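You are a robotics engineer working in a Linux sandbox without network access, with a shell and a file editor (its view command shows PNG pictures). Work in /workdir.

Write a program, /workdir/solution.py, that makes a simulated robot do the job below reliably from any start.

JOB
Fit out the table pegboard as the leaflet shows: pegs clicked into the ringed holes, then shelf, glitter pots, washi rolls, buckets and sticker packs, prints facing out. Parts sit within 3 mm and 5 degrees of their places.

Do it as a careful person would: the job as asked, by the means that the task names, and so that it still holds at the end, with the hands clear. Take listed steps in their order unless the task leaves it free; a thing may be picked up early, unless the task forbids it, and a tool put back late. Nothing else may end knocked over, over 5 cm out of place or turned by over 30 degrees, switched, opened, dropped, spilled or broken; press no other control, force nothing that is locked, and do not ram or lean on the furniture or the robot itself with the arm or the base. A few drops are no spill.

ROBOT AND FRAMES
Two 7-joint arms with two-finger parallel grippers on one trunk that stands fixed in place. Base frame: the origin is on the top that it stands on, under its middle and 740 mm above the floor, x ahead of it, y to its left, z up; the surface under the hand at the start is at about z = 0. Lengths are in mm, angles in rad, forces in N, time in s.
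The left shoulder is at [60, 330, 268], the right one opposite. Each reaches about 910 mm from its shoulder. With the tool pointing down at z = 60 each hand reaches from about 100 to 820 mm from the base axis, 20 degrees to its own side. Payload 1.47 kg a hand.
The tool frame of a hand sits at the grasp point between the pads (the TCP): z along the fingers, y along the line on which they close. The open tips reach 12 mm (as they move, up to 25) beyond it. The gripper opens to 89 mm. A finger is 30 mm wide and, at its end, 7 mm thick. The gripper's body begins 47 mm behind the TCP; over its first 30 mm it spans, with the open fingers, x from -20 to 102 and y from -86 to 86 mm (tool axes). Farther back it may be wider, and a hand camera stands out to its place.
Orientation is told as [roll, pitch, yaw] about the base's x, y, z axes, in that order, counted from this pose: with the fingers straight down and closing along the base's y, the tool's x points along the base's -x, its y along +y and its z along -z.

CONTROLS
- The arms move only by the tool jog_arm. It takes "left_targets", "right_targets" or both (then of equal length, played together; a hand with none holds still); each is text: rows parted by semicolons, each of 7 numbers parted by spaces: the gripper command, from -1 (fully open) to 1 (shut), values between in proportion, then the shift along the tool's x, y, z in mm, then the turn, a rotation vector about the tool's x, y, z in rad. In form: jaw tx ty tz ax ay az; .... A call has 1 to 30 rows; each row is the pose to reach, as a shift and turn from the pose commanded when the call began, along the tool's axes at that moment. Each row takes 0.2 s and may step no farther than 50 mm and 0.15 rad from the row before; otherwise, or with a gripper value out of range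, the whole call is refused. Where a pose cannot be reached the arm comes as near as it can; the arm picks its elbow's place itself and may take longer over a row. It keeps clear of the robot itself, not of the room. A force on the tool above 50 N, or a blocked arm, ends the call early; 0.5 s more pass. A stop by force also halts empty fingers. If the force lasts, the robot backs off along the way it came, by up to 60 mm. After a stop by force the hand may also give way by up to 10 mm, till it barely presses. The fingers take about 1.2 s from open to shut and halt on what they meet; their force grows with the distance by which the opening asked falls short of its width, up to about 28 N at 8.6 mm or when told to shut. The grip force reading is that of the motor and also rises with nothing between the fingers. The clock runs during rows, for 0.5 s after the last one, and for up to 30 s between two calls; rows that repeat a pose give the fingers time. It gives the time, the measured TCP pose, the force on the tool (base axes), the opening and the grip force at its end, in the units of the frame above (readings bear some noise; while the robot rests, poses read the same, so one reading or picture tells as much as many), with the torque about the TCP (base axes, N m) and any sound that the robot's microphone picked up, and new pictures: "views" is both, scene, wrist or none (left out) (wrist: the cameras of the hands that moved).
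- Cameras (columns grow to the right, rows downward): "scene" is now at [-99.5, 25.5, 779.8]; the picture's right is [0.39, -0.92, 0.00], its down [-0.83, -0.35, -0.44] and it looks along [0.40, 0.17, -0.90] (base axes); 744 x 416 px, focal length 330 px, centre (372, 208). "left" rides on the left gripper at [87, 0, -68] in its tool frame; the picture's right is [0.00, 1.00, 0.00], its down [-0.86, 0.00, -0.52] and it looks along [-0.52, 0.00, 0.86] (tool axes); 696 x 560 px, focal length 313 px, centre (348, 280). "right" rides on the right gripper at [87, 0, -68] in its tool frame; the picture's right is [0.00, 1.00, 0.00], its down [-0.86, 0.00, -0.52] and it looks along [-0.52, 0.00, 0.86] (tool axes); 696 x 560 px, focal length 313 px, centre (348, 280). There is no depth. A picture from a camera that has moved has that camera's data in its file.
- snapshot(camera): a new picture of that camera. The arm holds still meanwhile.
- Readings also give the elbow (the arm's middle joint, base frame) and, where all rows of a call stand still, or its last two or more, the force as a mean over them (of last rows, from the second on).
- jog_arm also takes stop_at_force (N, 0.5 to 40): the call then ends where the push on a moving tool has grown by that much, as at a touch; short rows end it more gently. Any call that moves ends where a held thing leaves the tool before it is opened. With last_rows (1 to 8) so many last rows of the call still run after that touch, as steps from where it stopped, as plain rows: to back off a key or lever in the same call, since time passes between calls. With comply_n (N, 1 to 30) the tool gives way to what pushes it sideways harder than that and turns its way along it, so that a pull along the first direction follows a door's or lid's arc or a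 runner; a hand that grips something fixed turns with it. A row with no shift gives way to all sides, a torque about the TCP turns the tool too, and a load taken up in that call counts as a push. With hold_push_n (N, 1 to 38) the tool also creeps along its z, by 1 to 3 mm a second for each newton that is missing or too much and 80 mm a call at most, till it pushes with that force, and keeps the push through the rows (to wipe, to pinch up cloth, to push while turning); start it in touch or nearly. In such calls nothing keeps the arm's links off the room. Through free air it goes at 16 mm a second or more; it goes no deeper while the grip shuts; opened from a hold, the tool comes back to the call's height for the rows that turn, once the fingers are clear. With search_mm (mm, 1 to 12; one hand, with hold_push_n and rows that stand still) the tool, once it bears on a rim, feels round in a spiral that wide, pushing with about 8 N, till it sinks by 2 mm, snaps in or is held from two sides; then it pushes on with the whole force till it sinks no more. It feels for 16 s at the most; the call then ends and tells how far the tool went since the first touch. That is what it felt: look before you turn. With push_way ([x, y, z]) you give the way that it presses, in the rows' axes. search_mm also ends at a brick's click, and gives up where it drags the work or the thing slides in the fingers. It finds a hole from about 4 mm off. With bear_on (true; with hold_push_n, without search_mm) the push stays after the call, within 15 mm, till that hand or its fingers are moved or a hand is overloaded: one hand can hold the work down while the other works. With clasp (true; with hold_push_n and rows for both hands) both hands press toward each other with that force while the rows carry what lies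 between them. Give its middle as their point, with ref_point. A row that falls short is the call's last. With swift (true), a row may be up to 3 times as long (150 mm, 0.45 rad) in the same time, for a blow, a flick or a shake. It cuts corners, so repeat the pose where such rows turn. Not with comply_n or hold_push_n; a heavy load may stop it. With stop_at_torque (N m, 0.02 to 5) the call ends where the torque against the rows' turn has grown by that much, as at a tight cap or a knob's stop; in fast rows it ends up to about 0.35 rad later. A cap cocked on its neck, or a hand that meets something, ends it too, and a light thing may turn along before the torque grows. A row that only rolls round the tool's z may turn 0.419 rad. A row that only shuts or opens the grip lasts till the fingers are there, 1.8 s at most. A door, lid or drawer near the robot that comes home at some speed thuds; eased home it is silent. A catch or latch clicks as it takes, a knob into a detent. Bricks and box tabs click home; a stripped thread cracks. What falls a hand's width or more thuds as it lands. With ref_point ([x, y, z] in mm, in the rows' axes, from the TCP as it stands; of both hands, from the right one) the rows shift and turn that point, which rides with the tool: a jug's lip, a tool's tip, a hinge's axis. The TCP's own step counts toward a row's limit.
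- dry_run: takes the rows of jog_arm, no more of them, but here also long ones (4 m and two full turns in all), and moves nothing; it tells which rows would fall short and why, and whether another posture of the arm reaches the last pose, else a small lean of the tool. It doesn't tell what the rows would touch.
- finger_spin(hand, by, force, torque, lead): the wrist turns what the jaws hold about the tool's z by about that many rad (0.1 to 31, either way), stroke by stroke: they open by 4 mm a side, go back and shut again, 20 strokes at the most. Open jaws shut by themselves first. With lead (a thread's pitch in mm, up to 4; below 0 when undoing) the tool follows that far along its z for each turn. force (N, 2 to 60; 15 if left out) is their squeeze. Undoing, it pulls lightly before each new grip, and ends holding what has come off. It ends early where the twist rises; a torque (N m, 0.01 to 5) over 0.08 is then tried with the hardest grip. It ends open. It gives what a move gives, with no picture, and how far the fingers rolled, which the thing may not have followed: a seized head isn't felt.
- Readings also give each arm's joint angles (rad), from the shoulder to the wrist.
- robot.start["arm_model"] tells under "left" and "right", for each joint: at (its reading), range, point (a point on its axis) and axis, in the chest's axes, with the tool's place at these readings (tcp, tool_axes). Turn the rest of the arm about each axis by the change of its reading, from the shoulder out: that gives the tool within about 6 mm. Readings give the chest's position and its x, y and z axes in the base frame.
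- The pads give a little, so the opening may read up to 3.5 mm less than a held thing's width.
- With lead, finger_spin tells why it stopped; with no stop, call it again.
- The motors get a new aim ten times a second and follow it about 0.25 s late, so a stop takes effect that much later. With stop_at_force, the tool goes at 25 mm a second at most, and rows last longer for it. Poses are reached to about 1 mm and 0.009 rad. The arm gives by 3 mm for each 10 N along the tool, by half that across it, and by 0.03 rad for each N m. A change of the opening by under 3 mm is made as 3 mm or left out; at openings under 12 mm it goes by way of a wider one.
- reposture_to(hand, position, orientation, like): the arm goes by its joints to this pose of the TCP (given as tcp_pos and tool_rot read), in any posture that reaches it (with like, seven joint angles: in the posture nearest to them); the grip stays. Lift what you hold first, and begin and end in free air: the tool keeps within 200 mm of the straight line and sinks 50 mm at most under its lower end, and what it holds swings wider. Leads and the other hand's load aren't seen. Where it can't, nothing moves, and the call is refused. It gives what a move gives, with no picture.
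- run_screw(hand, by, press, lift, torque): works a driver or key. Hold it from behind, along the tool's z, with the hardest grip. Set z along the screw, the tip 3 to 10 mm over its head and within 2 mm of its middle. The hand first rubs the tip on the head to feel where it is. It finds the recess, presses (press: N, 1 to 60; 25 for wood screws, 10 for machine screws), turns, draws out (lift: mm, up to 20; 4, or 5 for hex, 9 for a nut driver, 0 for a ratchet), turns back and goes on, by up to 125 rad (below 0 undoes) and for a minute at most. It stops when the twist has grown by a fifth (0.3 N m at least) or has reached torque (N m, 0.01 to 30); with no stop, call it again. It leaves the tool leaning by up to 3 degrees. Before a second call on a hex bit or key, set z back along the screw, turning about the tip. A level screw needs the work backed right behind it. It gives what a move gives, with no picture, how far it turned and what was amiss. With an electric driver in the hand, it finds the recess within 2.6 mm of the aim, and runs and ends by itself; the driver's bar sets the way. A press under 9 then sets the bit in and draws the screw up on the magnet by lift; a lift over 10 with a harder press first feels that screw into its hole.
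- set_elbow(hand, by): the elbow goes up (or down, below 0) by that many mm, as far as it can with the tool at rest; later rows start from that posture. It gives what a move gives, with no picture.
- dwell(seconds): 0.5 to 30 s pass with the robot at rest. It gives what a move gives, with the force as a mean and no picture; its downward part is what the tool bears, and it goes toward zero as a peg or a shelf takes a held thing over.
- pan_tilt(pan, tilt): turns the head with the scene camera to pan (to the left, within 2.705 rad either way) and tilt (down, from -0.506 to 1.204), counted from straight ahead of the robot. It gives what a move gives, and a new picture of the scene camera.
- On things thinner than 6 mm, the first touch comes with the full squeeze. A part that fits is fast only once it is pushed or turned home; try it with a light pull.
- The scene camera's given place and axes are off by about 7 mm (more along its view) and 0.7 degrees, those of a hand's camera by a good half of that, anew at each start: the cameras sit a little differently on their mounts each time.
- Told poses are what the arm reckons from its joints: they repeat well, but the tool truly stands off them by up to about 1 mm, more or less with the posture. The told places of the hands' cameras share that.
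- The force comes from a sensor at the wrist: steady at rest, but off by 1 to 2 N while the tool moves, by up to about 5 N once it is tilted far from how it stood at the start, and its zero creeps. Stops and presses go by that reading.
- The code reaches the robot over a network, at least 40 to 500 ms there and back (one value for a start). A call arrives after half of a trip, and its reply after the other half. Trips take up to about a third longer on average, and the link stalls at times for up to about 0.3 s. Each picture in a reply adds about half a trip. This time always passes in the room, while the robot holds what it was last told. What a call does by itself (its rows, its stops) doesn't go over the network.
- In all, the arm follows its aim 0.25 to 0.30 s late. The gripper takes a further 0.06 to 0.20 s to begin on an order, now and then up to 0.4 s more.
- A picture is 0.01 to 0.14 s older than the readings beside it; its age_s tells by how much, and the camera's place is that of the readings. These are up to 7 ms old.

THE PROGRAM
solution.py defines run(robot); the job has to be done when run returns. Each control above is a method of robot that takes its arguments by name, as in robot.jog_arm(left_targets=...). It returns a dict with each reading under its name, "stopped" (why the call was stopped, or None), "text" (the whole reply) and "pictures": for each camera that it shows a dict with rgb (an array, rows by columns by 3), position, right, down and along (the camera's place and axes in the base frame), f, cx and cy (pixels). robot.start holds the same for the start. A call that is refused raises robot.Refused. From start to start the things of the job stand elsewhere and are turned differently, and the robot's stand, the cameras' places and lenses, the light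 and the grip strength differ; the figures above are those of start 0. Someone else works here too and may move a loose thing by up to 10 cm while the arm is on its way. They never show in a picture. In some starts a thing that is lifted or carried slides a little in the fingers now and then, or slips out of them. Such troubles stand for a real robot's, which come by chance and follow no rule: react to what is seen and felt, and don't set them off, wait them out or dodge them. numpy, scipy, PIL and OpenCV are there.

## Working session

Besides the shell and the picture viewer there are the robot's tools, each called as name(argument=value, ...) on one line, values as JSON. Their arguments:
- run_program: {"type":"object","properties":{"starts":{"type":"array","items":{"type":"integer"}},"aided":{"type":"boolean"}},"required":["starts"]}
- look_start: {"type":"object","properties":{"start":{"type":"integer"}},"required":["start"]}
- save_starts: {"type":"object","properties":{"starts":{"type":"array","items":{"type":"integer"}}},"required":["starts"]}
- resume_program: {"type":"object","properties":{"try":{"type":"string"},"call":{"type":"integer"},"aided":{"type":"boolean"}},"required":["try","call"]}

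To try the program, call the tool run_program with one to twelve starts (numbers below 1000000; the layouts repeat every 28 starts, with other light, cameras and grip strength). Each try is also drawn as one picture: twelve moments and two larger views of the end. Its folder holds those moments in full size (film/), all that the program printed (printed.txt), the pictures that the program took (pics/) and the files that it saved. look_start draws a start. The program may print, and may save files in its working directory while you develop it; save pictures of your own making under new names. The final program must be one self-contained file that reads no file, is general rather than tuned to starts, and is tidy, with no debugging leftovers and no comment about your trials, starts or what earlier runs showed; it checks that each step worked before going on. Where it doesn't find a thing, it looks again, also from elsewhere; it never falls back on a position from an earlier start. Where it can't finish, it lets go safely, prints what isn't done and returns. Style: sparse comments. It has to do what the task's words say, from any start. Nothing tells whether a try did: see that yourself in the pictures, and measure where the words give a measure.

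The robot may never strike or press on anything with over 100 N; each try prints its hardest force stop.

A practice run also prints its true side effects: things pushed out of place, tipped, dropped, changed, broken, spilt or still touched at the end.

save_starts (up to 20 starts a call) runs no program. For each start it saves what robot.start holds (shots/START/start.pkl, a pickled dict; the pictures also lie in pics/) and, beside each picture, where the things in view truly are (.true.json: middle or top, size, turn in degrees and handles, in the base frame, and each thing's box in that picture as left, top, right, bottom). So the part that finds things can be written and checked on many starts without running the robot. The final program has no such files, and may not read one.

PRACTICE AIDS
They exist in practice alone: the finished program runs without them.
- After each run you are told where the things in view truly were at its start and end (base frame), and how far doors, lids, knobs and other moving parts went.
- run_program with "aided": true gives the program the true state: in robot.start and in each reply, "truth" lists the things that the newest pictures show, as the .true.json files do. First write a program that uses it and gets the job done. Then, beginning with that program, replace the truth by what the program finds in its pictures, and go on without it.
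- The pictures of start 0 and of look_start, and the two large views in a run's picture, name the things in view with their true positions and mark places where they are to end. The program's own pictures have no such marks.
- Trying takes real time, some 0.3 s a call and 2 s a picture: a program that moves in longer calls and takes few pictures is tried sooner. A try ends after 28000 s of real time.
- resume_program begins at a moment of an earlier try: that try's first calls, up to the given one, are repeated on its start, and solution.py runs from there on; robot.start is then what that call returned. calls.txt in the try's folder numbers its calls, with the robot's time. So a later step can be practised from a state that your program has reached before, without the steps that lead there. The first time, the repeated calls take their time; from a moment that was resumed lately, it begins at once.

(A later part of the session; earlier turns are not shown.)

```bash
cd /workdir; cat parts/10_geom.py parts/20_arm.py
```

```text
"""Fits out the table pegboard: pegs, shelf, glitter pots, washi rolls, buckets and sticker packs."""
import copy
import itertools
import warnings
from collections import namedtuple
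from functools import partial

import cv2
import numpy as np
from scipy.optimize import least_squares
from scipy.spatial.transform import Rotation

HANDS = ("left", "right")
OTHER = {"left": "right", "right": "left"}
SIDE = {"left": 1.0, "right": -1.0}
X, Y, Z = np.eye(3)
DEG = np.pi / 180
norm = np.linalg.norm


class Trouble(Exception):
    """A step did not work; it may be tried again."""


class Refusal(Trouble):
    pass


class Impasse(Trouble):
    """It is no use to try again before other parts are out of the way."""


# ---------------------------------------------------------------- poses (4 x 4, mm)

def unit(v):
    return np.asarray(v, float) / (norm(v, axis=-1, keepdims=True) + 1e-12)


def heading(angle):
    return np.array([np.cos(angle), np.sin(angle), 0.0])


def shift(v):
    T = np.eye(4)
    T[:3, 3] = v
    return T


def turn(rotvec):
    T = np.eye(4)
    T[:3, :3] = cv2.Rodrigues(np.array(rotvec, float))[0]
    return T


def frame(origin, z, x):
    z = unit(z)
    x = unit(x - z * np.dot(x, z))
    T = shift(origin)
    T[:3, :3] = np.stack([x, np.cross(z, x), z], 1)
    return T


def inv(T):
    out = np.eye(4)
    out[:3, :3] = T[:3, :3].T
    out[:3, 3] = -T[:3, :3].T @ T[:3, 3]
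    return out


def apply(T, points):
    return np.asarray(points, float) @ np.swapaxes(T[..., :3, :3], -1, -2) + (T[..., None, :3, 3] if T.ndim > 2 else T[:3, 3])


def rotvec_of(T):
    return Rotation.from_matrix(T[..., :3, :3]).as_rotvec()


def angle_between(a, b):
    return float(np.arccos(np.clip(np.dot(unit(a), unit(b)), -1, 1)))


def gap(A, B):
    return float(norm(A[:3, 3] - B[:3, 3])), float(norm(rotvec_of(inv(A) @ B)))


def blend(A, B, s):
    T = A @ turn(rotvec_of(inv(A) @ B) * s)
    T[:3, 3] = A[:3, 3] * (1 - s) + B[:3, 3] * s
    return T


def line(poses, step=12.0, twist=0.08):
    out = [poses[0]]
    for A, B in zip(poses, poses[1:]):
        d, a = gap(A, B)
        n = max(1, int(np.ceil(max(d / step, a / twist))))
        out += [blend(A, B, (i + 1) / n) for i in range(n)]
    return np.array(out)


def wrap(angle, period=2 * np.pi):
    return (angle + period / 2) % period - period / 2


# ---------------------------------------------------------------- arm model

SHOULDER = {h: np.array([60.0, 330.0 * SIDE[h], 268.0]) for h in HANDS}
JOINT_SIGN = {"left": np.array([-1.0, 1, -1, 1, -1, 1, -1]), "right": np.ones(7)}
JOINT_LOW = np.array([-3.054, -2.024, -3.054, -0.052, -3.054, -1.0, -3.054])
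JOINT_HIGH = np.array([3.054, 2.059, 3.054, 2.96, 3.054, 3.106, 3.054])
UPPER_ARM, FOREARM, WRIST = np.array([[52.5, 0, 293.0], [-77.5, 0, 342.5], [-76.0, 0, 246.8]])
FLANGE = np.diag([-1.0, -1.0, 1.0])
FULL_OPEN = 89.0

UPPER_BALLS = np.array([[0, 0, 90, 62], [0, 0, 170, 60], [20, 0, 235, 66], [52.5, 0, 293, 82]], float)
KEEP_OUT = np.array([[52.5 * f, 0, 293 * f, 124] for f in np.linspace(0, 1, 6)])
FORE_BALLS = np.array([[-55, 0, 65, 64], [-77.5, 0, 135, 54], [-77.5, 0, 190, 54], [-77.5, 0, 245, 62],
                       [-77.5, 0, 295, 68], [-77.5, 0, 342.5, 70]], float)
WRIST_BALLS = np.array([[-38, 0, 0, 52], [-76, 0, 0, 52], [-76, 0, 45, 52], [-76, 0, 80, 48]], float)


def about(axis, angle):
    angle = np.asarray(angle, float)
    i, j = (axis + 1) % 3, (axis + 2) % 3
    R = np.zeros(angle.shape + (3, 3))
    R[..., axis, axis] = 1
    R[..., i, i] = R[..., j, j] = np.cos(angle)
    R[..., j, i] = np.sin(angle)
    R[..., i, j] = -np.sin(angle)
    return R


def links(hand, q):
    """Frames of the upper arm, forearm, wrist and tool."""
    q = np.asarray(q, float) * JOINT_SIGN[hand]
    F = np.zeros((4,) + q.shape[:-1] + (4, 4))
    F[..., 3, 3] = 1
    R, P = F[..., :3, :3], F[..., :3, 3]
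    R[0] = about(2, q[..., 0]) @ about(1, q[..., 1]) @ about(2, q[..., 2])
    R[1] = R[0] @ about(1, q[..., 3])
    R[2] = R[1] @ about(2, q[..., 4]) @ about(1, q[..., 5])
    R[3] = R[2] @ about(2, q[..., 6]) @ FLANGE
    P[0] = SHOULDER[hand]
    for i, link in enumerate((UPPER_ARM, FOREARM, WRIST)):
        P[i + 1] = P[i] + R[i] @ link
    return F


def jacobian(hand, Q):
    F = links(hand, Q)
    R, P = F[..., :3, :3], F[..., :3, 3]
    second = about(2, Q[:, 0] * JOINT_SIGN[hand][0])[:, :, 1]
    axes = np.stack([second * 0 + Z, second, R[0, :, :, 2], R[0, :, :, 1], R[1, :, :, 2], R[2, :, :, 1], R[2, :, :, 2]], 1)
    axes = axes * JOINT_SIGN[hand][:, None]
    lever = P[3][:, None] - np.swapaxes(P[[0, 0, 0, 1, 2, 2, 3]], 0, 1)
    return np.swapaxes(np.concatenate([np.cross(axes, lever) / 1000, axes], 2), 1, 2), F[3]


def nimbleness(hand, Q):
    """Zero for a posture in which there is a way that the tool can't move."""
    J = jacobian(hand, Q)[0]
    return np.sqrt(np.maximum(np.linalg.eigvalsh(J @ np.swapaxes(J, 1, 2))[:, 0], 0))


def unlike(hand, a, b):
    """About the angle by which two postures differ; joints that stand in line may make up for each other."""
    return norm((links(hand, a) - links(hand, b))[:3, ..., :3, :3], axis=(-1, -2)).max(0) / np.sqrt(2)


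def joint_room(Q):
    return np.minimum(Q - JOINT_LOW, JOINT_HIGH - Q).min(-1)


def postures(hand, T, count=60):
    """Joint angles that reach T, sampled over the last joint."""
    q7 = np.linspace(JOINT_LOW[6], JOINT_HIGH[6], count)
    R6 = T[:3, :3] @ FLANGE @ about(2, -q7)
    reach = T[:3, 3] - R6 @ WRIST - SHOULDER[hand]
    a, b = norm(UPPER_ARM), norm(FOREARM)
    bend = ((reach ** 2).sum(1) - a * a - b * b) / (2 * a * b)
    q4 = np.arccos(np.clip(bend, -1, 1)) + np.arcsin(UPPER_ARM[0] / a) - np.arcsin(FOREARM[0] / b)
    in4 = about(1, -q4) @ UPPER_ARM + FOREARM
    in6 = np.einsum("nji,nj->ni", R6, reach)
    sine = -in6[:, 1] / in4[:, 0]
    ok = (abs(bend) < 0.96) & (abs(sine) < 1)
    q7, R6, q4, in4, in6, sine = (v[ok] for v in (q7, R6, q4, in4, in6, sine))
    found = []
    for q5 in (np.arcsin(sine), wrap(np.pi - np.arcsin(sine))):
        q6 = wrap(np.arctan2(in4[:, 0] * np.cos(q5), in4[:, 2]) - np.arctan2(in6[:, 0], in6[:, 2]))
        R = R6 @ about(1, -q6) @ about(2, -q5) @ about(1, -q4)
        for s in (1, -1):
            found.append(np.stack([np.arctan2(s * R[:, 1, 2], s * R[:, 0, 2]), s * np.arccos(np.clip(R[:, 2, 2], -1, 1)),
                                   np.arctan2(s * R[:, 2, 1], -s * R[:, 2, 0]), q4, q5, q6, q7], 1))
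    Q = np.vstack(found) * JOINT_SIGN[hand]
    return Q[joint_room(Q) > 0.1]


def follow(hand, Q, path):
    """Postures along a tool path when the joints move least, from each of Q, and how far each gets."""
    Q, track, good = np.array(Q, float), [], []
    least = np.minimum(joint_room(Q) - 0.01, 0.06)
    for goal in path:
        ok = True
        for _ in range(2):
            J, T = jacobian(hand, Q)
            error = np.hstack([(goal[:3, 3] - T[:, :3, 3]) / 1000, rotvec_of(goal[:3, :3] @ np.swapaxes(T[:, :3, :3], 1, 2))])
            Jt = np.swapaxes(J, 1, 2)
            step = (Jt @ np.linalg.solve(J @ Jt + 1e-6 * np.eye(6), error[..., None]))[..., 0]
            Q = Q + np.clip(step, -0.5, 0.5)
            ok = ok & (abs(step).max(1) < 0.4)
        good.append(ok & (joint_room(Q) > least) & (norm(error[:, :3], axis=1) < 0.004) & (Q[:, 3] > 0.6))
        track.append(Q)
    return np.stack(track, 1), np.logical_and.accumulate(np.stack(good, 1), 1)


def fingertip(opening):
    return np.interp(opening, [40, 58, 75, 89], [25, 22, 17.5, 12])


def hand_balls(opening):
    """The gripper as balls (x, y, z, radius) in the tool frame."""
    tip, half = fingertip(opening), opening / 2
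    knuckle = np.array([np.interp(opening, [0, 22, 58, 89], v) for v in ([43, 53, 67, 78], [-45, -50, -57, -67])])
    pivot = np.array([half + 9, tip - 45])
    balls = []
    for s in (1, -1):
        balls += [(x, s * (half + 3.5), tip - d, 3.5) for x in (-12, -6, 0, 6, 12) for d in (3, 9)]
        balls += [(x, s * (half + 6.5), tip - d, 6.5) for x in (-9, 0, 9) for d in (17, 26, 35)]
        for f in (0, 0.35, 0.7, 1):
            y, z = pivot + (knuckle - pivot) * f
            balls += [(x, s * y, z, 9) for x in (-6, 6)]
        balls += [(x, s * y, -56, 10) for x in (-12, 7, 25) for y in (14, 42)]
        balls += [(6, s * 24, -78, 32), (2, s * 17, -110, 39), (0, s * 13, -140, 40)]
        balls += [(-49, s * 7, z, 16.5) for z in (-89, -108)]
    balls += [(92, 0, -78, 22.5), (70, 0, -92, 9), (55, 0, -102, 9)]
    return np.array(balls, float)


def placed(T, balls):
    centres = apply(T, balls[:, :3])
    return np.concatenate([centres, np.broadcast_to(balls[:, 3:], centres.shape[:-1] + (1,))], -1)


def arm_balls(F):
    return [placed(T, balls) for T, balls in zip(F, (UPPER_BALLS, FORE_BALLS, WRIST_BALLS))]


def ball_gap(a, b):
    return (norm(a[..., :, None, :3] - b[..., None, :, :3], axis=-1) - a[..., :, None, 3] - b[..., None, :, 3]).min((-1, -2))


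def box(T, size):
    return T, np.array(size, float) / 2, False


def drum(T, diameter, height):
    return T, np.array([diameter, diameter, height], float) / 2, True


def clearance(balls, solids):
    """Least distance from a set of balls (or each of several sets) to boxes and drums."""
    least = np.full(balls.shape[:-2], 200.0)
    low, high = (balls[..., :3] - balls[..., 3:]).reshape(-1, 3).min(0), (balls[..., :3] + balls[..., 3:]).reshape(-1, 3).max(0)
    for T, half, is_round in solids:
        extent = abs(T[:3, :3]) @ half + 60
        if (T[:3, 3] - extent > high).any() or (T[:3, 3] + extent < low).any():
            continue
        local = (balls[..., :3] - T[:3, 3]) @ T[:3, :3]
        a, b, c = local[..., 0], local[..., 1], abs(local[..., 2]) - half[2]
        if is_round:
            a = b = np.sqrt(a * a + b * b) - half[0]
            outside = np.maximum(a, 0) ** 2 + np.maximum(c, 0) ** 2
        else:
            a, b = abs(a) - half[0], abs(b) - half[1]
            outside = np.maximum(a, 0) ** 2 + np.maximum(b, 0) ** 2 + np.maximum(c, 0) ** 2
        distance = np.sqrt(outside) + np.minimum(np.maximum(np.maximum(a, b), c), 0)
        least = np.minimum(least, (distance - balls[..., 3]).min(-1))
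    return least


def cast(origins, rays, solids, margin=0.0):
    """How far each ray goes before it meets one of the solids."""
    origins, rays = np.broadcast_arrays(origins, rays)
    depth = np.full(rays.shape[:-1], 1e4)
    for T, half, is_round in solids:
        start, way, half = (origins - T[:3, 3]) @ T[:3, :3], rays @ T[:3, :3] + 1e-7, half + margin
        middle, span = -start / way, half / abs(way)
        if is_round:
            flat = (way[..., :2] ** 2).sum(-1, keepdims=True)
            middle[..., :2] = -(start * way)[..., :2].sum(-1, keepdims=True) / flat
            inside = half[0] ** 2 - ((start + way * middle)[..., :2] ** 2).sum(-1, keepdims=True)
            span[..., :2] = np.sqrt(np.maximum(inside, 0) / flat)
        near, far = np.maximum((middle - span).max(-1), 0), (middle + span).min(-1)
        depth = np.where(near < far, np.minimum(depth, near), depth)
    return depth
```

```bash
cd /workdir; cat parts/30_rig.py
```

```text
# ---------------------------------------------------------------- moving

LEVEL_TOOL = np.diag([-1.0, 1.0, -1.0])
COLUMN = {h: drum(shift(SHOULDER[h] * (1, 1, 0) + 165 * Z), 128, 330) for h in HANDS}
TRUNK = [drum(shift(150 * Z), 96, 300), box(shift((-85, 0, 530)), (230, 90, 660))]
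TABLE = box(shift(-100 * Z), (4000, 4000, 200))
CLUTTER = box(shift(-50 * Z), (4000, 4000, 200))
PARK = {h: np.array([1.3 * SIDE[h], -0.15, 0, 1.55, 0, 1.7, 0]) * JOINT_SIGN[h] for h in HANDS}
JOINT_COST = np.array([1.0, 1.2, 0.9, 0.8, 0.6, 0.7, 0.35])
JOINT_SPREAD = np.array([1.0, 0.8, 1.0, 0.8, 1.2, 1.0, 1.2])
JOINT_RANGE = np.maximum(JOINT_LOW + 0.12, [-9, -9, -9, 0.75, -9, -9, -9]), JOINT_HIGH - 0.12
ROOM, TIGHT, STRIDE, TWIST = 20.0, 14.0, 36.0, 0.12
BUMP = 10.0
NO_LOAD = np.zeros((0, 4))
HAND_KEEP_OUT = np.array([[0, 0, -130, 90.0]])
HAND_BULK = np.array([[0, 0, -10, 25], [0, 0, -90, 55], [92, 0, -78, 30], [0, 0, -170, 60], [0, 0, -247, 70]], float)
Move = namedtuple("Move", "cost hand index path first last")


class Rig:
    """The robot together with a model of the room; plans and makes moves that keep clear."""

    def __init__(self, robot):
        self.robot = robot
        self.now = robot.start
        self.solids = {"floors": [TABLE]}
        self.asked = dict.fromkeys(HANDS, FULL_OPEN)
        self.load = dict.fromkeys(HANDS, NO_LOAD)
        self.over_table = None
        self.random = np.random.default_rng(0)
        self.clicks = 0

    def call(self, control, **arguments):
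        try:
            reply = getattr(self.robot, control)(**arguments)
        except self.robot.Refused as refusal:
            raise Refusal(f"{control} was refused: {refusal}") from None
        self.now = {**self.now, **reply}
        self.clicks += "heard: snap" in reply.get("text", "")
        return reply

    def tool(self, hand):
        T = shift(self.now[hand + "_tcp_pos"])
        T[:3, :3] = Rotation.from_euler("xyz", self.now[hand + "_tool_rot"]).as_matrix() @ LEVEL_TOOL
        return T

    def joints(self, hand):
        return np.array(self.now[hand + "_joint angles"])

    def opening(self, hand):
        return self.now[hand + "_opening"]

    def force(self, hand):
        return np.array(self.now[hand + "_contact_force"])

    def room(self, ignore=()):
        return [solid for name, group in self.solids.items() if name not in ignore for solid in group]

    def tool_balls(self, hand):
        return np.vstack([hand_balls(self.opening(hand)), self.load[hand]])

    def body(self, hand, q=None, balls=None):
        F = links(hand, self.joints(hand) if q is None else q)
        return np.vstack(arm_balls(F) + [placed(F[3], self.tool_balls(hand) if balls is None else balls)])

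    def barred(self, hand, q=None, balls=None):
        """The room that an arm denies the other: the controller keeps a wide berth of the upper arm."""
        q = self.joints(hand) if q is None else q
        return np.vstack([self.body(hand, q, balls), placed(links(hand, q)[0], KEEP_OUT)])

    def hand_room(self, poses, balls, ignore=()):
        """Clearance of the hand at each pose; it may come close to what things stand on."""
        balls = placed(np.asarray(poses), balls)
        room = clearance(balls, self.room((*ignore, "floors")) + TRUNK + list(COLUMN.values()))
        return np.where(clearance(balls, self.solids["floors"]) > 0.4, room, -50)

    def arm_room(self, hand, Q, balls, other=None):
        """Clearance of the links from the room, and of the whole arm from the rest of the robot and from singular postures."""
        F = links(hand, Q)
        upper, fore, wrist = arm_balls(F)
        tool = placed(F[3], balls)
        lower = np.concatenate([fore[..., 2:, :], wrist], -2)
        whole = np.concatenate([upper[..., 1:, :], fore, wrist], -2)
        least = np.minimum(clearance(whole, self.room() + TRUNK + [COLUMN[OTHER[hand]]]), clearance(fore, [CLUTTER]))
        least = np.minimum(least, np.minimum(clearance(lower, [COLUMN[hand]]) + 12, (nimbleness(hand, Q) - 0.03) * 600))
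        least = np.minimum(least, clearance(placed(F[3], HAND_KEEP_OUT), [COLUMN[hand]]))
        least = np.minimum(least, ball_gap(np.concatenate([wrist, tool[..., ::2, :]], -2), upper) + 5)
        least = np.minimum(least, ball_gap(tool[..., ::2, :], fore[..., :4, :]) + 10)
        other = self.barred(OTHER[hand]) if other is None else other
        mine = np.concatenate([whole, tool], -2)
        flat = mine.reshape(-1, 4)
        near = ((other[:, :3] > flat[:, :3].min(0) - 240) & (other[:, :3] < flat[:, :3].max(0) + 240)).all(1)
        if near.any():
            least = np.minimum(least, ball_gap(mine, other[near]) - 5)
        return least

    @staticmethod
    def strain(hand, Q, near):
        """How awkward each posture is, and how far from the posture near."""
        nimble, elbow = nimbleness(hand, Q), links(hand, Q)[1][:, 2, 3]
        return (0.35 * abs(Q - near) @ JOINT_COST + 6 * np.maximum(0.45 - joint_room(Q), 0) + 30 * np.maximum(0.08 - nimble, 0)
                + np.maximum(480 - elbow, 0) / 120 + 0.6 * np.maximum(abs(Q[:, [0, 2, 4]]) - 1.7, 0).sum(1))

    def posture(self, hand, path, balls, near, other=None):
        """(cost, first posture, last posture) of the best way for the arm to take the tool along a path."""
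        path = line(path, 30, 0.12)
        Q = postures(hand, path[-1])
        if not len(Q):
            return None
        cost = self.strain(hand, Q, near)
        order = np.argsort(cost)[:40]
        room = self.arm_room(hand, Q[order], balls, other)
        order, room = order[room > 5], room[room > 5]
        if not len(order):
            return None
        cost = cost[order] + np.maximum(30 - room, 0) / 20
        best = np.argsort(cost)[:8]
        tracks, ok = follow(hand, Q[order[best]], path[::-1])
        for track, c in zip(tracks[ok[:, -1]], cost[best][ok[:, -1]]):
            if self.arm_room(hand, track, balls, other).min() > 5:
                return c + 6 * max(0.3 - joint_room(track).min(), 0), track[-1], track[0]
        return None

    def rate(self, hand, paths, balls, margin, ignore=(), near=None, costs=0.0, other=None):
        """For each tool path what its tightness costs, and a guess of its whole cost; infinite where it won't do."""
        near = self.joints(hand) if near is None else near
        reach = norm(paths[..., :3, 3] - 247 * paths[..., :3, 2] - SHOULDER[hand], axis=-1)
        index = np.flatnonzero(((reach < 730) & (reach > 140)).all(1))
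        tight, guess = np.full((2, len(paths)), np.inf)
        if len(index):
            room = self.hand_room(paths[index], balls, ignore).min(1)
            if other is not None:
                room[ball_gap(placed(paths[index, 0], HAND_BULK), other) < 0] = -50
            tight[index] = np.where(room > margin, np.maximum(margin + 11 - room, 0) / 6 + np.maximum(3 - room, 0), np.inf)
        tight += costs
        for n in np.argsort(tight + np.maximum(reach.max(1) - 520, 0) / 100)[:min(70, np.isfinite(tight).sum())]:
            Q = postures(hand, paths[n, len(paths[n]) // 2], 30)
            if len(Q):
                guess[n] = tight[n] + self.strain(hand, Q, near).min()
        return tight, guess

    def choose(self, hand, paths, balls, margin, ignore=(), near=None, costs=0.0, other=None, tries=5):
        """The best of several tool paths: clear of the room and easy on the arm."""
        paths, near = np.asarray(paths), self.joints(hand) if near is None else near
        other = self.barred(OTHER[hand]) if other is None else other
        tight, guess = self.rate(hand, paths, balls, margin, ignore, near, costs, other)
        best, failures = None, 0
        for n in np.argsort(guess)[:np.isfinite(guess).sum()]:
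            if failures > tries or best and guess[n] > best.cost - 0.15:
                break
            found = self.hand_room(line(paths[n]), balls, ignore).min() > margin and self.posture(hand, paths[n], balls, near, other)
            if not found:
                failures += 1
            elif best is None or tight[n] + found[0] < best.cost:
                best = Move(tight[n] + found[0], hand, n, paths[n], *found[1:])
        return best

    def can_follow(self, hand, path, balls=None, margin=0):
        track, ok = follow(hand, self.joints(hand)[None], line([self.tool(hand)] + list(path), 20))
        return bool(ok[0, -1]) and self.arm_room(hand, track[0], self.tool_balls(hand) if balls is None else balls).min() > margin

    def route(self, hand, goal):
        """A way to the posture goal; a load is carried low and over the table, if it can be."""
        for leeway in (0, 90, 1000) if len(self.load[hand]) else (1000,):
            way = self.connect(hand, goal, leeway)
            if way is not None:
                return way
        raise Trouble("no clear way for the arm")

    def connect(self, hand, goal, leeway):
        """A short clear way through joint space, in small steps: two trees grow from its ends till they meet."""
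        start, balls, other = self.joints(hand), self.tool_balls(hand), self.barred(OTHER[hand])
        solids = self.room() + TRUNK + list(COLUMN.values())
        ends = links(hand, np.array([start, goal]))[3]
        corners = np.vstack([ends[:, :3, 3] - 25, ends[:, :3, 3] + (25, 25, 70), self.over_table])

        def room(Q):
            T = links(hand, Q)[3]
            least = np.minimum(clearance(placed(T, balls), solids), self.arm_room(hand, Q, balls, other) + 10)
            inside = (T[:, :3, 3] > corners.min(0) - leeway) & (T[:, :3, 3] < corners.max(0) + leeway)
            return np.where(inside.all(1), least, -50)

        at_ends = np.minimum(room(np.array([start, goal])), ROOM) - 2
        grain = 0.05 if at_ends.min() > 10 else 0.025

        def reach(a, b):
            """The last clear posture on the line from a to b."""
            Q = np.linspace(a, b, int(abs(a - b) @ JOINT_COST / grain) + 2)
            need = np.minimum(ROOM, np.minimum(at_ends[0] + 25 * abs(Q - start) @ JOINT_COST, at_ends[1] + 25 * abs(Q - goal) @ JOINT_COST))
            for first in range(1, len(Q), 16):
                clear = room(Q[first:first + 16]) >= need[first:first + 16]
                if not clear.all():
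                    return Q[max(first + np.argmin(clear) - 3, 0)]
            return b

        def grow(tree, target):
            branch = tree[np.argmin(norm((np.array([branch[-1] for branch in tree]) - target) * JOINT_COST, axis=1))]
            tree.append(branch + [reach(branch[-1], target)])
            return tree[-1][-1]

        trees = [[[start]], [[goal]]]
        for tree, T in zip(trees, ends):
            for way in (Z, -T[:3, 2], Z - X, -X):
                track, ok = follow(hand, tree[0], [shift(unit(way) * d) @ T for d in range(25, 175, 25)])
                for q in track[ok][1::2]:
                    grow(tree, q)
        for n in range(400 if leeway > 100 else 200):
            target = start + (goal - start) * self.random.random() + self.random.normal(0, min(0.2 + n / 60, 1.1), 7) * JOINT_SPREAD
            node = grow(trees[n % 2], np.clip(target, *JOINT_RANGE)) if n else start
            if grow(trees[1 - n % 2], node) is node:
                break
        else:
            return None
        way = (trees[0][-1] if n else [start]) + trees[1][-1][::-1]
        for _ in range(40 * (len(way) > 2)):
            marks = np.r_[0, np.cumsum(norm(np.diff(way, axis=0) * JOINT_COST, axis=1))]
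            cut = np.sort(np.clip(self.random.uniform(-0.2, 1.2, 2), 0, 1)) * marks[-1]
            a, b = np.array([np.interp(cut, marks, joint) for joint in np.transpose(way)]).T
            if norm((a - b) * JOINT_COST) < cut[1] - cut[0] - 0.05 and reach(a, b) is b:
                way = [q for q, m in zip(way, marks) if m < cut[0]] + [a, b] + [q for q, m in zip(way, marks) if m > cut[1]]
        return np.vstack([self.steps(hand, a, b) for a, b in zip(way, way[1:]) if abs(a - b).max() > 1e-6] or [goal[None]])

    @staticmethod
    def steps(hand, a, b):
        T = links(hand, np.linspace(a, b, 13))[3]
        distance, angle = np.max([gap(A, B) for A, B in zip(T, T[1:])], 0) * 12
        return np.linspace(a, b, int(max(distance / STRIDE, angle / TWIST, abs(a - b).max() / 0.16)) + 2)[1:]

    def swing_elbow(self, hand, q):
        T = links(hand, q)[3]
        with warnings.catch_warnings():
            warnings.simplefilter("ignore")
            orientation = Rotation.from_matrix(T[:3, :3] @ LEVEL_TOOL).as_euler("xyz")
        self.call("reposture_to", hand=hand, position=T[:3, 3].tolist(), orientation=orientation.tolist(), like=q.tolist())

    def travel(self, hand, goal, end=None):
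        """To the posture goal. The tool goes by rows; where the elbow strays from the plan it is set right."""
        balls, way, troubles = self.tool_balls(hand), self.route(hand, goal), 0
        while len(way):
            path = links(hand, way)[3]
            track, ok = (v[0] for v in follow(hand, self.joints(hand)[None], path))
            stray = unlike(hand, track, way)
            ok &= (stray < 0.55) & (self.arm_room(hand, track, balls) > np.minimum(self.arm_room(hand, way, balls) - 4, 8))
            count = len(way) if ok.all() else int(np.argmin(ok))
            arrives = count == len(way) and stray[-1] < 0.25
            if count and not arrives:
                space = clearance(placed(path[:count], balls), self.room())
                count = int(np.argmax(np.minimum(space, 90) + 200 * stray[:count])) + 1
            if count == len(way) and end is not None:
                path[-1] = end
            if count:
                self.glide(hand, path[:count], 2 * arrives)
            if arrives:
                break
            try:
                self.swing_elbow(hand, way[max(count - 1, 0)])
                self.expect(hand, path[max(count - 1, 0)])
                astray = unlike(hand, self.joints(hand), way[max(count - 1, 0)]) > 0.3
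            except Refusal:
                astray = True
            troubles += astray
            if troubles > 3:
                raise Trouble(f"the {hand} arm does not take the posture")
            way = self.route(hand, goal) if astray else way[max(count, 1):]

    def glide(self, hand, path, rest):
        """Takes the tool along a path, briskly in the open and by feel where it is tight; it backs off from what it meets."""
        poses = np.array([self.tool(hand), *path])
        space = clearance(placed(poses, self.tool_balls(hand)), self.room())
        tight = np.minimum(space[:-1], space[1:]) < TIGHT
        for leg in np.split(np.arange(len(path)), np.flatnonzero(np.diff(tight)) + 1):
            pace = dict(step=15, stop_at_force=BUMP) if tight[leg[0]] else dict(step=STRIDE + 5)
            stopped = self.jog(hand, path[leg], rest=rest * (leg[-1] == len(path) - 1), **pace)
            if stopped and "force" in stopped or norm(self.force(hand)) > BUMP + 3:
                passed = np.argmin([distance + 100 * angle for distance, angle in map(partial(gap, self.tool(hand)), poses)])
                self.jog(hand, [poses[max(passed - 1, 0)]], step=8)
                raise Trouble(f"the {hand} hand touched something")
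            if stopped or gap(self.tool(hand), path[leg[-1]])[0] > 20:
                break
        self.expect(hand, path[-1])

    def expect(self, hand, T):
        if not self.now["stopped"] and 4 < gap(self.tool(hand), T)[0] < 20:
            self.jog(hand, [T], step=15, rest=1)
        distance, angle = gap(self.tool(hand), T)
        if self.now["stopped"] or distance > 6 or angle > 0.06:
            raise Trouble(f"the {hand} arm did not get through ({self.now['stopped']})")

    def parked(self, hand):
        return unlike(hand, self.joints(hand), PARK[hand]) < 0.35

    def park(self, hand):
        if not self.parked(hand):
            self.travel(hand, np.r_[PARK[hand][:6], np.clip(self.joints(hand)[6], -2.2, 2.2)])

    def make_way(self, hand):
        """Parks the other arm, and this one first if it blocks that."""
        try:
            self.park(OTHER[hand])
        except Trouble:
            self.park(hand)
            self.park(OTHER[hand])

    def jog(self, hand, path=(), opening=None, step=25.0, rest=0, **options):
        """Take the tool along straight lines through the poses of path, then rest for some rows."""
        if opening is not None:
            self.asked[hand] = float(np.clip(opening, 0, FULL_OPEN))
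        jaw = 1 - 2 * self.asked[hand] / FULL_OPEN
        base = self.tool(hand)
        poses = list(line([base] + list(path), step, TWIST + 0.02)[1:])
        if poses and step > 20:
            poses.insert(-1, blend(([base] + poses)[-2], poses[-1], 0.75))
        poses += (poses[-1:] or [base]) * max(rest, 0 if poses else 1)
        while poses:
            part, poses = [inv(base) @ T for T in poses[:30]], poses[30:]
            rows = ";".join(" ".join(f"{v:.4f}" for v in (jaw, *T[:3, 3], *rotvec_of(T))) for T in part)
            self.call("jog_arm", **{hand + "_targets": rows}, **options)
            base = base @ part[-1]
            if self.now["stopped"] or gap(self.tool(hand), base)[0] > 20:
                break
        return self.now["stopped"]

    def come_to_rest(self):
        for _ in range(4):
            before = [self.tool(hand) for hand in HANDS]
            self.call("dwell", seconds=0.5)
            if all(d < 0.25 and a < 0.0025 for d, a in map(gap, before, map(self.tool, HANDS))):
                break
```

```bash
cd /workdir; cat parts/40_shapes.py parts/45_kinds.py
```

```text
# ---------------------------------------------------------------- shapes

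def ring_of(count):
    angles = (np.arange(count) + 0.5) * 2 * np.pi / count
    return np.stack([np.cos(angles), np.sin(angles), 0 * angles], 1)


def columns(*parts):
    parts = [np.atleast_2d(np.array(p, float)) for p in parts]
    return np.hstack([np.broadcast_to(p, (max(map(len, parts)), p.shape[1])) for p in parts])


def rim(centre, radius, count, face=Z, wall=True):
    """Edge samples (point, tangent, the normals on either side) of a level circle."""
    out = ring_of(count)
    return columns(centre + radius * out, np.cross(Z, out), face, out if wall else face)


def edge(a, b, one, other, count):
    a, b = np.array(a, float), np.array(b, float)
    return columns(a + (b - a) * ((np.arange(count) + 0.5) / count)[:, None], unit(b - a), one, other)


def cuboid(size, centre=(0, 0, 0), spacing=8.0):
    half, axes, rows = np.array(size, float) / 2, np.eye(3), []
    for i, s, t in itertools.product(range(3), (1, -1), (1, -1)):
        one, other = s * axes[i - 1], t * axes[i - 2]
        middle = centre + (one + other) * half
        rows.append(edge(middle - axes[i] * half, middle + axes[i] * half, one, other, int(size[i] / spacing + 0.5)))
    return np.vstack(rows)


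def tube(centre, heights, radii):
    """Flank samples (point on the axis, axis, radius, slope) of an upright cylinder or cone."""
    heights, radii = np.array(heights, float), np.broadcast_to(radii, len(heights))
    slope = (radii[-1] - radii[0]) / (heights[-1] - heights[0])
    return columns(centre + heights[:, None] * Z, Z, radii[:, None], slope)


def wall(height, radius, count):
    return columns(height * Z + radius * ring_of(count), ring_of(count))


def moved(T, rows):
    rows = rows.reshape(len(rows), -1, 3) @ T[:3, :3].T
    rows[:, 0] += T[:3, 3]
    return rows.reshape(len(rows), -1)


class Shape:
    """How a kind of thing looks and how much room it takes, in its own frame."""

    def __init__(self, edges, patches, solids=(), tubes=(), rests=(), spacing=6.0, sure=0.5):
        self.edges = np.vstack(edges)
        self.rests, self.spacing, self.sure = rests, spacing, sure
        self.tubes = np.vstack([np.zeros((0, 8)), *tubes])
        self.patches = patches
        self.solids = list(solids)

    def outline(self, eyes):
        """Points and tangents of the outline as seen from each eye, and which of them face it."""
        eyes = eyes[:, None]
        point, tangent, one, other = np.split(self.edges, 4, 1)
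        sight = unit(eyes - point)
        facing = [np.maximum((sight * one).sum(2), (sight * other).sum(2)) > 0.08]
        points, tangents = [np.broadcast_to(point, sight.shape)], [np.broadcast_to(tangent, sight.shape)]
        centre, axis, radius, slope = np.split(self.tubes, [3, 6, 7], 1)
        along = ((eyes - centre) * axis).sum(2, keepdims=True)
        across = eyes - centre - along * axis
        cosine = (radius + slope * along) / (norm(across, axis=2, keepdims=True) + 1e-9)
        for s in (1, -1):
            out = cosine * unit(across) + s * np.sqrt(np.clip(1 - cosine ** 2, 0, 1)) * np.cross(axis, unit(across))
            points.append(centre + radius * out)
            tangents.append(axis + slope * out)
            facing.append(abs(cosine[..., 0]) < 0.8)
        return np.concatenate(points, 1), np.concatenate(tangents, 1), np.concatenate(facing, 1)

    def at(self, pose):
        return [(pose @ T, half, is_round) for T, half, is_round in self.solids]

    def balls(self):
        rows = []
        for T, half, is_round in self.solids:
            radius = np.clip(half.min(), 5, 15)
            inner = np.maximum(half - radius, 0)
            grid = np.array(list(itertools.product(*(np.linspace(-h, h, int(np.ceil(h / radius)) + 1) for h in inner))))
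            if is_round:
                grid[:, :2] *= np.minimum(1, inner[0] / (norm(grid[:, :2], axis=1, keepdims=True) + 1e-9))
            rows.append(columns(apply(T, grid), radius * 1.2))
        return np.vstack(rows)


# The board's frame sits on its face at the middle hole of the lowest row: x into it, y left, z up.
PITCH, LOWEST_ROW = 70.0, 100.0
RINGED = [(0, 0), (1, 0), (2, 0), (4, 1), (6, 1), (0, 2), (2, 2), (4, 3), (6, 3)]
OUT_OF_BOARD = frame((0, 0, 0), -X, Z)


def hole(column, row):
    return np.array([0.0, (3 - column) * PITCH, row * PITCH])


def board_shape():
    edges, patches = [], {"teal": [], "dark": [], "yellow": [], "white": []}
    for place in itertools.product(range(7), range(4)):
        T = shift(hole(*place)) @ OUT_OF_BOARD
        edges.append(moved(T, rim(0 * Z, 11.2 if place in RINGED else 6.15, 12, wall=False)))
        if place in RINGED:
            patches["teal"].append(moved(T, columns(8.7 * ring_of(4), Z)))
        else:
            patches["dark"].append(moved(T, columns(0 * Z, Z)))
        patches["yellow" if place[1] % 2 else "white"].append(moved(T, columns(26 * ring_of(4), Z)))
    solids = [box(shift((150, 0, 100.5)), (303, 526, 311))]
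    for y in (251, -251):
        solids += [box(shift((54, y, -78)), (112, 18, 46)), box(shift((3, y, -95)), (174, 35, 12))]
    return Shape(edges, {name: np.vstack(rows) for name, rows in patches.items()}, solids)


HOLES = np.array([hole(*place) for place in itertools.product(range(7), range(4))])
BOARD = board_shape()
BOARD_AFAR = Shape([BOARD.edges], {"dark": columns(HOLES, -X),
                                   "yellow": BOARD.patches["yellow"], "white": BOARD.patches["white"],
                                   **{f"{name} end {s}": columns([(0, s * y, z) for y in ys for z in (55, 85, 195, 225)], -X)
                                      for name, ys in (("yellow", (190, 230)), ("other", (256,))) for s in (1, -1)}})
OVER_TABLE = [(-400, -400, -100), (-60, 400, 130)]
BACK_WALL = box(shift((460, 0, 400)), (600, 4000, 2000))
LEAFLET = box(shift((-72, -525, -100)) @ turn(Y * 30 * DEG) @ shift((100, 0, 165)), (204, 470, 350))
CLOTHES = box(shift((-330, -900, -100)), (520, 860, 110))



Grasp = namedtuple("Grasp", "pose width gape cost")
MAKESHIFT = 5.0
DOWN = frame((0, 0, 0), -Z, X)
UPRIGHT, ON_SIDE, OVER = np.eye(4), turn(Y * np.pi / 2), turn(X * np.pi)


def spins(count):
    return np.array([turn(Z * 2 * np.pi * k / count) for k in range(count)])


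ROUND = np.vstack([spins(24), OVER @ spins(24)])


def grasps(points, tilts, bite, width, gape, cost=0.0, turns=(0, 180), axes=np.eye(4)):
    """The tool comes down the z of axes, tilted about the line on which it closes; its tips pass each point by bite."""
    return [Grasp(shift(p) @ axes @ turn(Z * a * DEG) @ turn(Y * t * DEG) @ DOWN @ shift((bite - fingertip(width)) * Z), width, gape, cost)
            for p, t, a in itertools.product(points, tilts, turns)]


def pinches(points, depths, width, gape, cost=0.0, turns=(0, 180), axes=np.eye(4), tilts=(0, 22, 42, 60)):
    """Makeshift grasps, tilted with the camera up: the lowest corners of the fingers pass each point by a depth, the greater the better."""
    return [Grasp(shift(p) @ axes @ turn(Z * a * DEG) @ shift(-depth * Z) @ turn(-Y * t * DEG) @ DOWN @ shift((15 * np.sign(t), 0, -fingertip(width))),
                  width, gape, MAKESHIFT + cost + abs(t) / 40 + norm(p) / 50 + 1.5 * n)
            for p, t, a, (n, depth) in itertools.product(points, tilts, turns, enumerate(depths))]


def tiptoe(T):
    """The pose, turned like T, that has the lowest edge of the shut fingers at the origin."""
    corners = apply(T, [(x, y, fingertip(0)) for x in (15, -15) for y in (7, -7)])
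    return shift(-corners[corners[:, 2] < corners[:, 2].min() + 0.5].mean(0)) @ T


def both(*values):
    return [s * v for v in values for s in ((1, -1) if v else (1,))]


def resting(height, pose=np.eye(4), yaws=1, period=360):
    return [turn(Z * k * period / yaws * DEG) @ shift(height * Z) @ pose for k in range(yaws)]


class Kind(Shape):
    """A shape that can be handled: its grasps, its like poses, the ways it can rest and its way onto the board."""

    def __init__(self, edges, patches, solids, tubes=(), rests=(), spacing=6.0, sure=0.6, stands=None, lean=np.eye(4), **handling):
        super().__init__(edges, patches, solids, tubes, rests, spacing, sure)
        self.stands, self.lean = stands or rests, lean
        self.load = self.balls()
        self.grasps, self.pinches, self.twins = handling["grasps"], handling["pinches"], handling["twins"]
        self.falls, self.entry, self.lift = handling["falls"], handling["entry"], handling["lift"]

    def squared(self, pose):
        """A round thing that lies is given the spin at which its grasps come straight down."""
        return frame(pose[:3, 3], pose[:3, 2], -Z) if self.twins is ROUND and abs(pose[2, 2]) < 0.8 else pose

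    def aligned(self, pose, to):
        """Of the poses in which the thing looks the same, the one that is turned least from to."""
        pose = max(pose @ self.twins, key=lambda T: np.trace(T[:3, :3].T @ to[:3, :3]))
        return frame(pose[:3, 3], pose[:3, 2], to[:3, 0]) if self.twins is ROUND else pose


def points_on(xs, ys, zs, normal):
    return columns(np.array(list(itertools.product(xs, ys, zs)), float), normal)


def rectangle(length, width, height, count):
    corners = [(a * length / 2, b * width / 2, height) for a, b in ((1, 1), (-1, 1), (-1, -1), (1, -1))]
    return np.vstack([edge(corners[i - 1], corners[i], Z, Z, count) for i in range(4)])


def handle(count):
    angles = np.linspace(0.1, np.pi - 0.1, count)
    centres = np.stack([27.5 * np.cos(angles), 0 * angles, 4.7 + 41 * np.sin(angles)], 1)
    return columns(centres, unit(np.stack([-27.5 * np.sin(angles), 0 * angles, 41 * np.cos(angles)], 1)), 1.1, 0)


def tray(edges, wood, insert):
    border = [(x, y) for x in both(1) for y in both(0, 0.4, 0.8)] + [(x, y) for y in both(1) for x in both(0, 0.4, 0.8)]
    inner, outer = (columns([(*np.where(np.abs(p) == 1, TRAY_INSIDE + d, TRAY_INSIDE) * p, z) for p in border], Z) for d, z in ((-9, 6), (14, 0)))
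    rims = [box(shift((x, 0, 6)), (5, 260, 13.5)) for x in both(137.5)] + [box(shift((0, y, 6)), (280, 5, 13.5)) for y in both(127.5)]
    return Shape([rectangle(*TRAY_INSIDE * 2, 12.5, 16), rectangle(279, 259, 12.5, 8), *edges], {"dim": inner, "light": outer, "wood": wood},
                 rims + [insert], rests=resting(0, yaws=48), spacing=16, sure=0.6)


TRAY_FLOOR, BLOCK_TOP, TRAY_INSIDE = 6.0, 24.0, np.array([135.5, 125.5])
BLOCK, RACK = shift((60, 45, 0)), shift((95, 0, TRAY_FLOOR)) @ turn(Z * np.pi / 2)
SOCKETS = [BLOCK @ shift((x, y, 48.5)) for x in (-45, 0, 45) for y in (-45, 0, 45)]
PEG_TRAY = tray([moved(BLOCK, rectangle(120, 120, BLOCK_TOP, 14))], moved(BLOCK, points_on(both(22, 55), both(22, 55), [BLOCK_TOP], Z)),
                box(BLOCK @ shift(15 * Z), (120, 120, 19)))
RACK_TRAY = tray([moved(RACK @ shift(y * Y), rectangle(200, 8.5, 16, 10)[np.r_[10:20, 30:40]]) for y in both(7.75)],
                 moved(RACK, points_on(np.linspace(-94, 94, 11), both(7.75), [16], Z)), box(RACK @ shift(8 * Z), (200, 25, 17)))

PEG = Kind(
    [rim(s * 42.3 * Z, 5.5, 14, s * Z) for s in (1, -1)],
    {"own": np.vstack([wall(h, 6, 6) for h in (-36, -18, 0, 18, 36)])},
    [drum(np.eye(4), 12, 85)], [tube(0 * Z, np.linspace(-38, 38, 12), 6)],
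    grasps=[g for tilts, cost in (([25], 0), ([12, 35], 0.3), ([-15, -25], 1.0)) for g in grasps([22.5 * Z], tilts, 17, 12, 28, cost, [0])]
    + grasps([12 * Z], [-66], -1.5, 12, 28, 3, [0]) + grasps([12 * Z], [-78], 1.5, 12, 28, 3, [0]),
    pinches=pinches([z * Z for z in both(0, 18, 35)], (4, 0.5), 12, 20, 0, [0], ON_SIDE)
    + pinches([0 * Z], (4,), 85, 89, 3, both(90), ON_SIDE, (0, 22, -22, 42)) + grasps([30 * Z], [0], 10, 12, 28, MAKESHIFT, [0]),
    twins=ROUND, rests=[], spacing=5, sure=0.63, falls=[ON_SIDE] * 9 + [UPRIGHT],
    stands=resting(6, ON_SIDE, 4, 180), entry=[(-52, 0, 0)], lift=95)
PRESSES = [g for tilt in (0, *both(12, 22)) for g in grasps([42.5 * Z], [tilt], 0, 0, 0, abs(tilt) / 15, [0])]

POT = Kind(
    [rim(s * 22 * Z, 15, 22, s * Z) for s in (1, -1)],
    {"own": np.vstack([columns(s * 22 * Z + 9 * ring_of(5), s * Z) for s in (1, -1)] + [wall(h, 15, 8) for h in (-11, 11)]),
     "other": np.vstack([columns(36 * ring_of(8), s * Z) for s in (1, -1)])},
    [drum(np.eye(4), 30, 44)], [tube(0 * Z, np.linspace(-18, 18, 7), 15)],
    grasps=grasps([9 * Z], both(35), 10, 30, 43, 0, [0]) + grasps([9 * Z], both(22, 50), 10, 30, 43, 0.3, [0])
    + grasps([8 * Z], both(62), 6, 30, 43, 2, [0]),
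    pinches=pinches([z * Z for z in both(0, 14)], (8, 1), 30, 40, 0, [0], ON_SIDE) + pinches([14 * Z], (6, 0), 30, 40, 0, [0], tilts=(0,))
    + pinches([y * Y for y in both(0, 12)], (6, -5), 44, 55, 0.5, [90], ON_SIDE, (0,)),
    twins=ROUND, rests=resting(22), stands=resting(22) + resting(15, ON_SIDE, 4, 180), falls=[ON_SIDE, ON_SIDE, UPRIGHT],
    entry=[(-25, 0, 40), (0, 0, 12)], lift=60)

ROLL = Kind(
    [rim(s * 7.5 * Z, r, n, s * Z, r > 20) for s in (1, -1) for r, n in ((22, 24), (16.8, 16), (14.5, 16))],
    {"own": np.vstack([columns(s * 7.5 * Z + 19.3 * ring_of(10), s * Z) for s in (1, -1)] + [wall(0, 22, 10)]),
     "core": np.vstack([columns(s * 7.5 * Z + 15.7 * ring_of(12), s * Z) for s in (1, -1)]),
     "other": np.vstack([columns(34 * ring_of(8), s * Z) for s in (1, -1)])},
    [drum(np.eye(4), 44, 15)], [tube(0 * Z, (-3, 3), 22)],
    grasps=[g for tilts, bite, cost in (([0], 4.5, 0), (both(12), 3, 0.1), (both(24), 0.5, 0.8), ([-55], 8, 3))
            for g in grasps([0 * Z], tilts, bite, 44, 56, cost, [0])] + grasps([7 * X, -7 * X], [0], 4.5, 44, 56, 0.8, [0]),
    pinches=pinches([0 * Z], (5, -2), 44, 53, 0, [0]) + pinches([0 * Z], (7,), 44, 54, 0, [0], ON_SIDE, both(0, 22, 42))
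    + pinches([0 * Z], (-6,), 15, 27, 0.5, [90], ON_SIDE, (0,)),
    twins=ROUND, rests=resting(7.5), spacing=3.5, falls=[ON_SIDE, UPRIGHT],
    entry=[(-54, 0, 8.5), (0, 0, 6)], lift=55)

BUCKET = Kind(
    [rim(10 * Z, 25.9, 28, wall=False), rim(-48 * Z, 21.4, 16, -Z)],
    {"own": np.vstack([wall(h, r, 10) for h, r in ((-34, 22.5), (-21, 23.5), (5, 25.5))] + [columns(10 * Z + 25.4 * ring_of(10), Z)]),
     "dark": columns(10 * Z + 18 * ring_of(8), Z)},
    [drum(shift(-19 * Z), 51, 58), box(shift(29 * Z), (59, 5, 38))], [tube(0 * Z, np.linspace(-42, 2, 8), np.linspace(21.9, 25.3, 8)), handle(19)],
    grasps=[g for a in (0, *both(15, 30, 45, 67), 90) for t in both(*((45, 56, 68) if abs(a) < 50 else (68,)))
            for g in grasps([-(6 + 15 / np.sin(abs(t) * DEG)) * Z], [t], 11, 49.5, 70, abs(a) / 40 + abs(abs(t) - 56) / 40, [90 + a])],
    pinches=[g for a in range(0, 180, 20) for z, width in ((-8, 50), (-30, 46.5))
             for g in pinches([z * Z], (10,), width, 64, 0, (0, 180), turn(Z * a * DEG) @ ON_SIDE, (0, 25, 45, 60))]
    + [g for a in both(0, 18, 36) for s in (1, -1)
       for g in pinches([-19 * Z], (-11 - a * a / 260,), 58, 70, 1, axes=turn(Z * a * DEG) @ turn(X * s * np.pi / 2), tilts=(0,))]
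    + pinches([0 * Z], (8,), 51, 64, tilts=(0, 22)),
    twins=spins(2), rests=resting(48), spacing=4, sure=0.55,
    stands=resting(48, yaws=6, period=180) + [T for a in (90, 40, 140) for T in resting(23.7, turn(Y * 86 * DEG) @ turn(Z * a * DEG), 6)],
    falls=[turn(Y * a * DEG) @ turn(Z * b * DEG) for a in (0, 45, 85, 85) for b in range(0, 180, 30)],
    entry=[(-50, 0, 14), (0, 0, 12)], lift=60)
HANDLE = Shape([np.zeros((0, 12))], {}, tubes=[handle(41)])

PACK = Kind(
    [cuboid((62, 4, 95), spacing=6)] + [moved(shift((0, s * 2, 33)) @ turn(-X * s * np.pi / 2), rim(0 * Z, 8.5, 12, wall=False)) for s in (1, -1)],
    {"own": np.vstack([points_on(both(16, 27), [2 * s], (42, 34, 26), s * Y) for s in (1, -1)]
                      + [points_on(both(28.5), [2 * s], (10, -10), s * Y) for s in (1, -1)]),
     "vivid": points_on((0, *both(18.6)), [-2], (2.6, -16), -Y), "own back": points_on((0, *both(18.6)), [2], (2.6, -16, -34.6), Y)},
    [box(np.eye(4), (62, 4, 95))],
    grasps=[g for tilts, bite, cost in (([0], 7, 0), (both(12), 5, 0.3), (both(22), 3, 0.8))
            for g in grasps([(x, 0, 39.5) for x in both(27)], tilts, bite, 4, 16, cost)],
    pinches=[g for s in (1, -1) for g in pinches([z * Z for z in both(0, 20, 38)], (7, 1.3), 62, 72, 0, both(90), turn(X * s * np.pi / 2))]
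    + [g for p, axes in (((20, 0, 0), ON_SIDE), ((-20, 0, 0), inv(ON_SIDE)), ((0, 0, -36), OVER))
       for g in grasps([p], both(0, 25), 6, 4, 16, MAKESHIFT, axes=axes)],
    twins=spins(1), rests=[], sure=0.55, stands=[T for s in (1, -1) for T in resting(2, turn(X * s * np.pi / 2), 4)],
    falls=[turn(X * a * DEG) for a in both(90, 90, 90, 40)],
    lean=shift(41.5 * Z) @ turn(X * 12.5 * DEG) @ shift(-41.5 * Z), entry=[(-58, 0, 2.5), (0, 0, 2.5)], lift=45)

SHELF = Kind(
    [cuboid((190, 54, 15), (0, 0, 4))] + [rim((x, 0, 11.5), 16, 20, wall=False) for x in (-60, 0, 60)]
    + [edge((x, -27, -11.5), (x, 27, -11.5), -Z, -Z, 6) for x in both(81, 88)],
    {"own": np.vstack([points_on(both(30, 86), (-19, 0, 19), [11.5], Z), points_on((-60, 0, 60), both(22), [11.5], Z),
                       points_on(both(0, 30, 60), (-19, 0, 19), [-3.5], -Z)] + [points_on(both(20, 55, 85), [27 * s], [4], s * Y) for s in (1, -1)]),
     "other": np.vstack([points_on(xs, ys, [4], s * Z) for xs, ys in ((both(0, 70), both(44)), (both(112), both(12))) for s in (1, -1)])},
    [box(shift(4 * Z), (190, 54, 15))] + [box(shift((x, 0, -7.5)), (10, 54, 8)) for x in both(83)],
    grasps=grasps([(x, 0, 4) for x in both(42)], [0, *both(18, 34)], 4.5, 54, 70)
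    + grasps([(x, 0, 4) for x in both(42)], [0, *both(12)], 3, 54, 70, 2, axes=OVER)
    + [g._replace(cost=abs(t) / 50 + abs(x) / 60) for x in (0, *both(30)) for t in (0, *both(18, 36, 52))
       for g in grasps([(x, 16, 4)], [t], 11, 15, 34, axes=turn(-X * np.pi / 2))],
    pinches=[g for axes in (UPRIGHT, OVER) for g in pinches([(x, 0, 4) for x in both(0, 30, 60, 85)], (5, -2), 54, 65, 0, [0], axes, (0, 22, 42))],
    twins=spins(2), rests=resting(11.5, yaws=18, period=180), spacing=10, sure=0.67,
    stands=resting(11.5, yaws=6, period=180) + resting(11.5, OVER, 4, 180) + resting(27, turn(X * np.pi / 2), 4, 180),
    falls=[UPRIGHT, UPRIGHT, OVER, turn(X * np.pi / 2)],
    entry=[(-60, 0, 18), (0, 0, 12)], lift=60)
```

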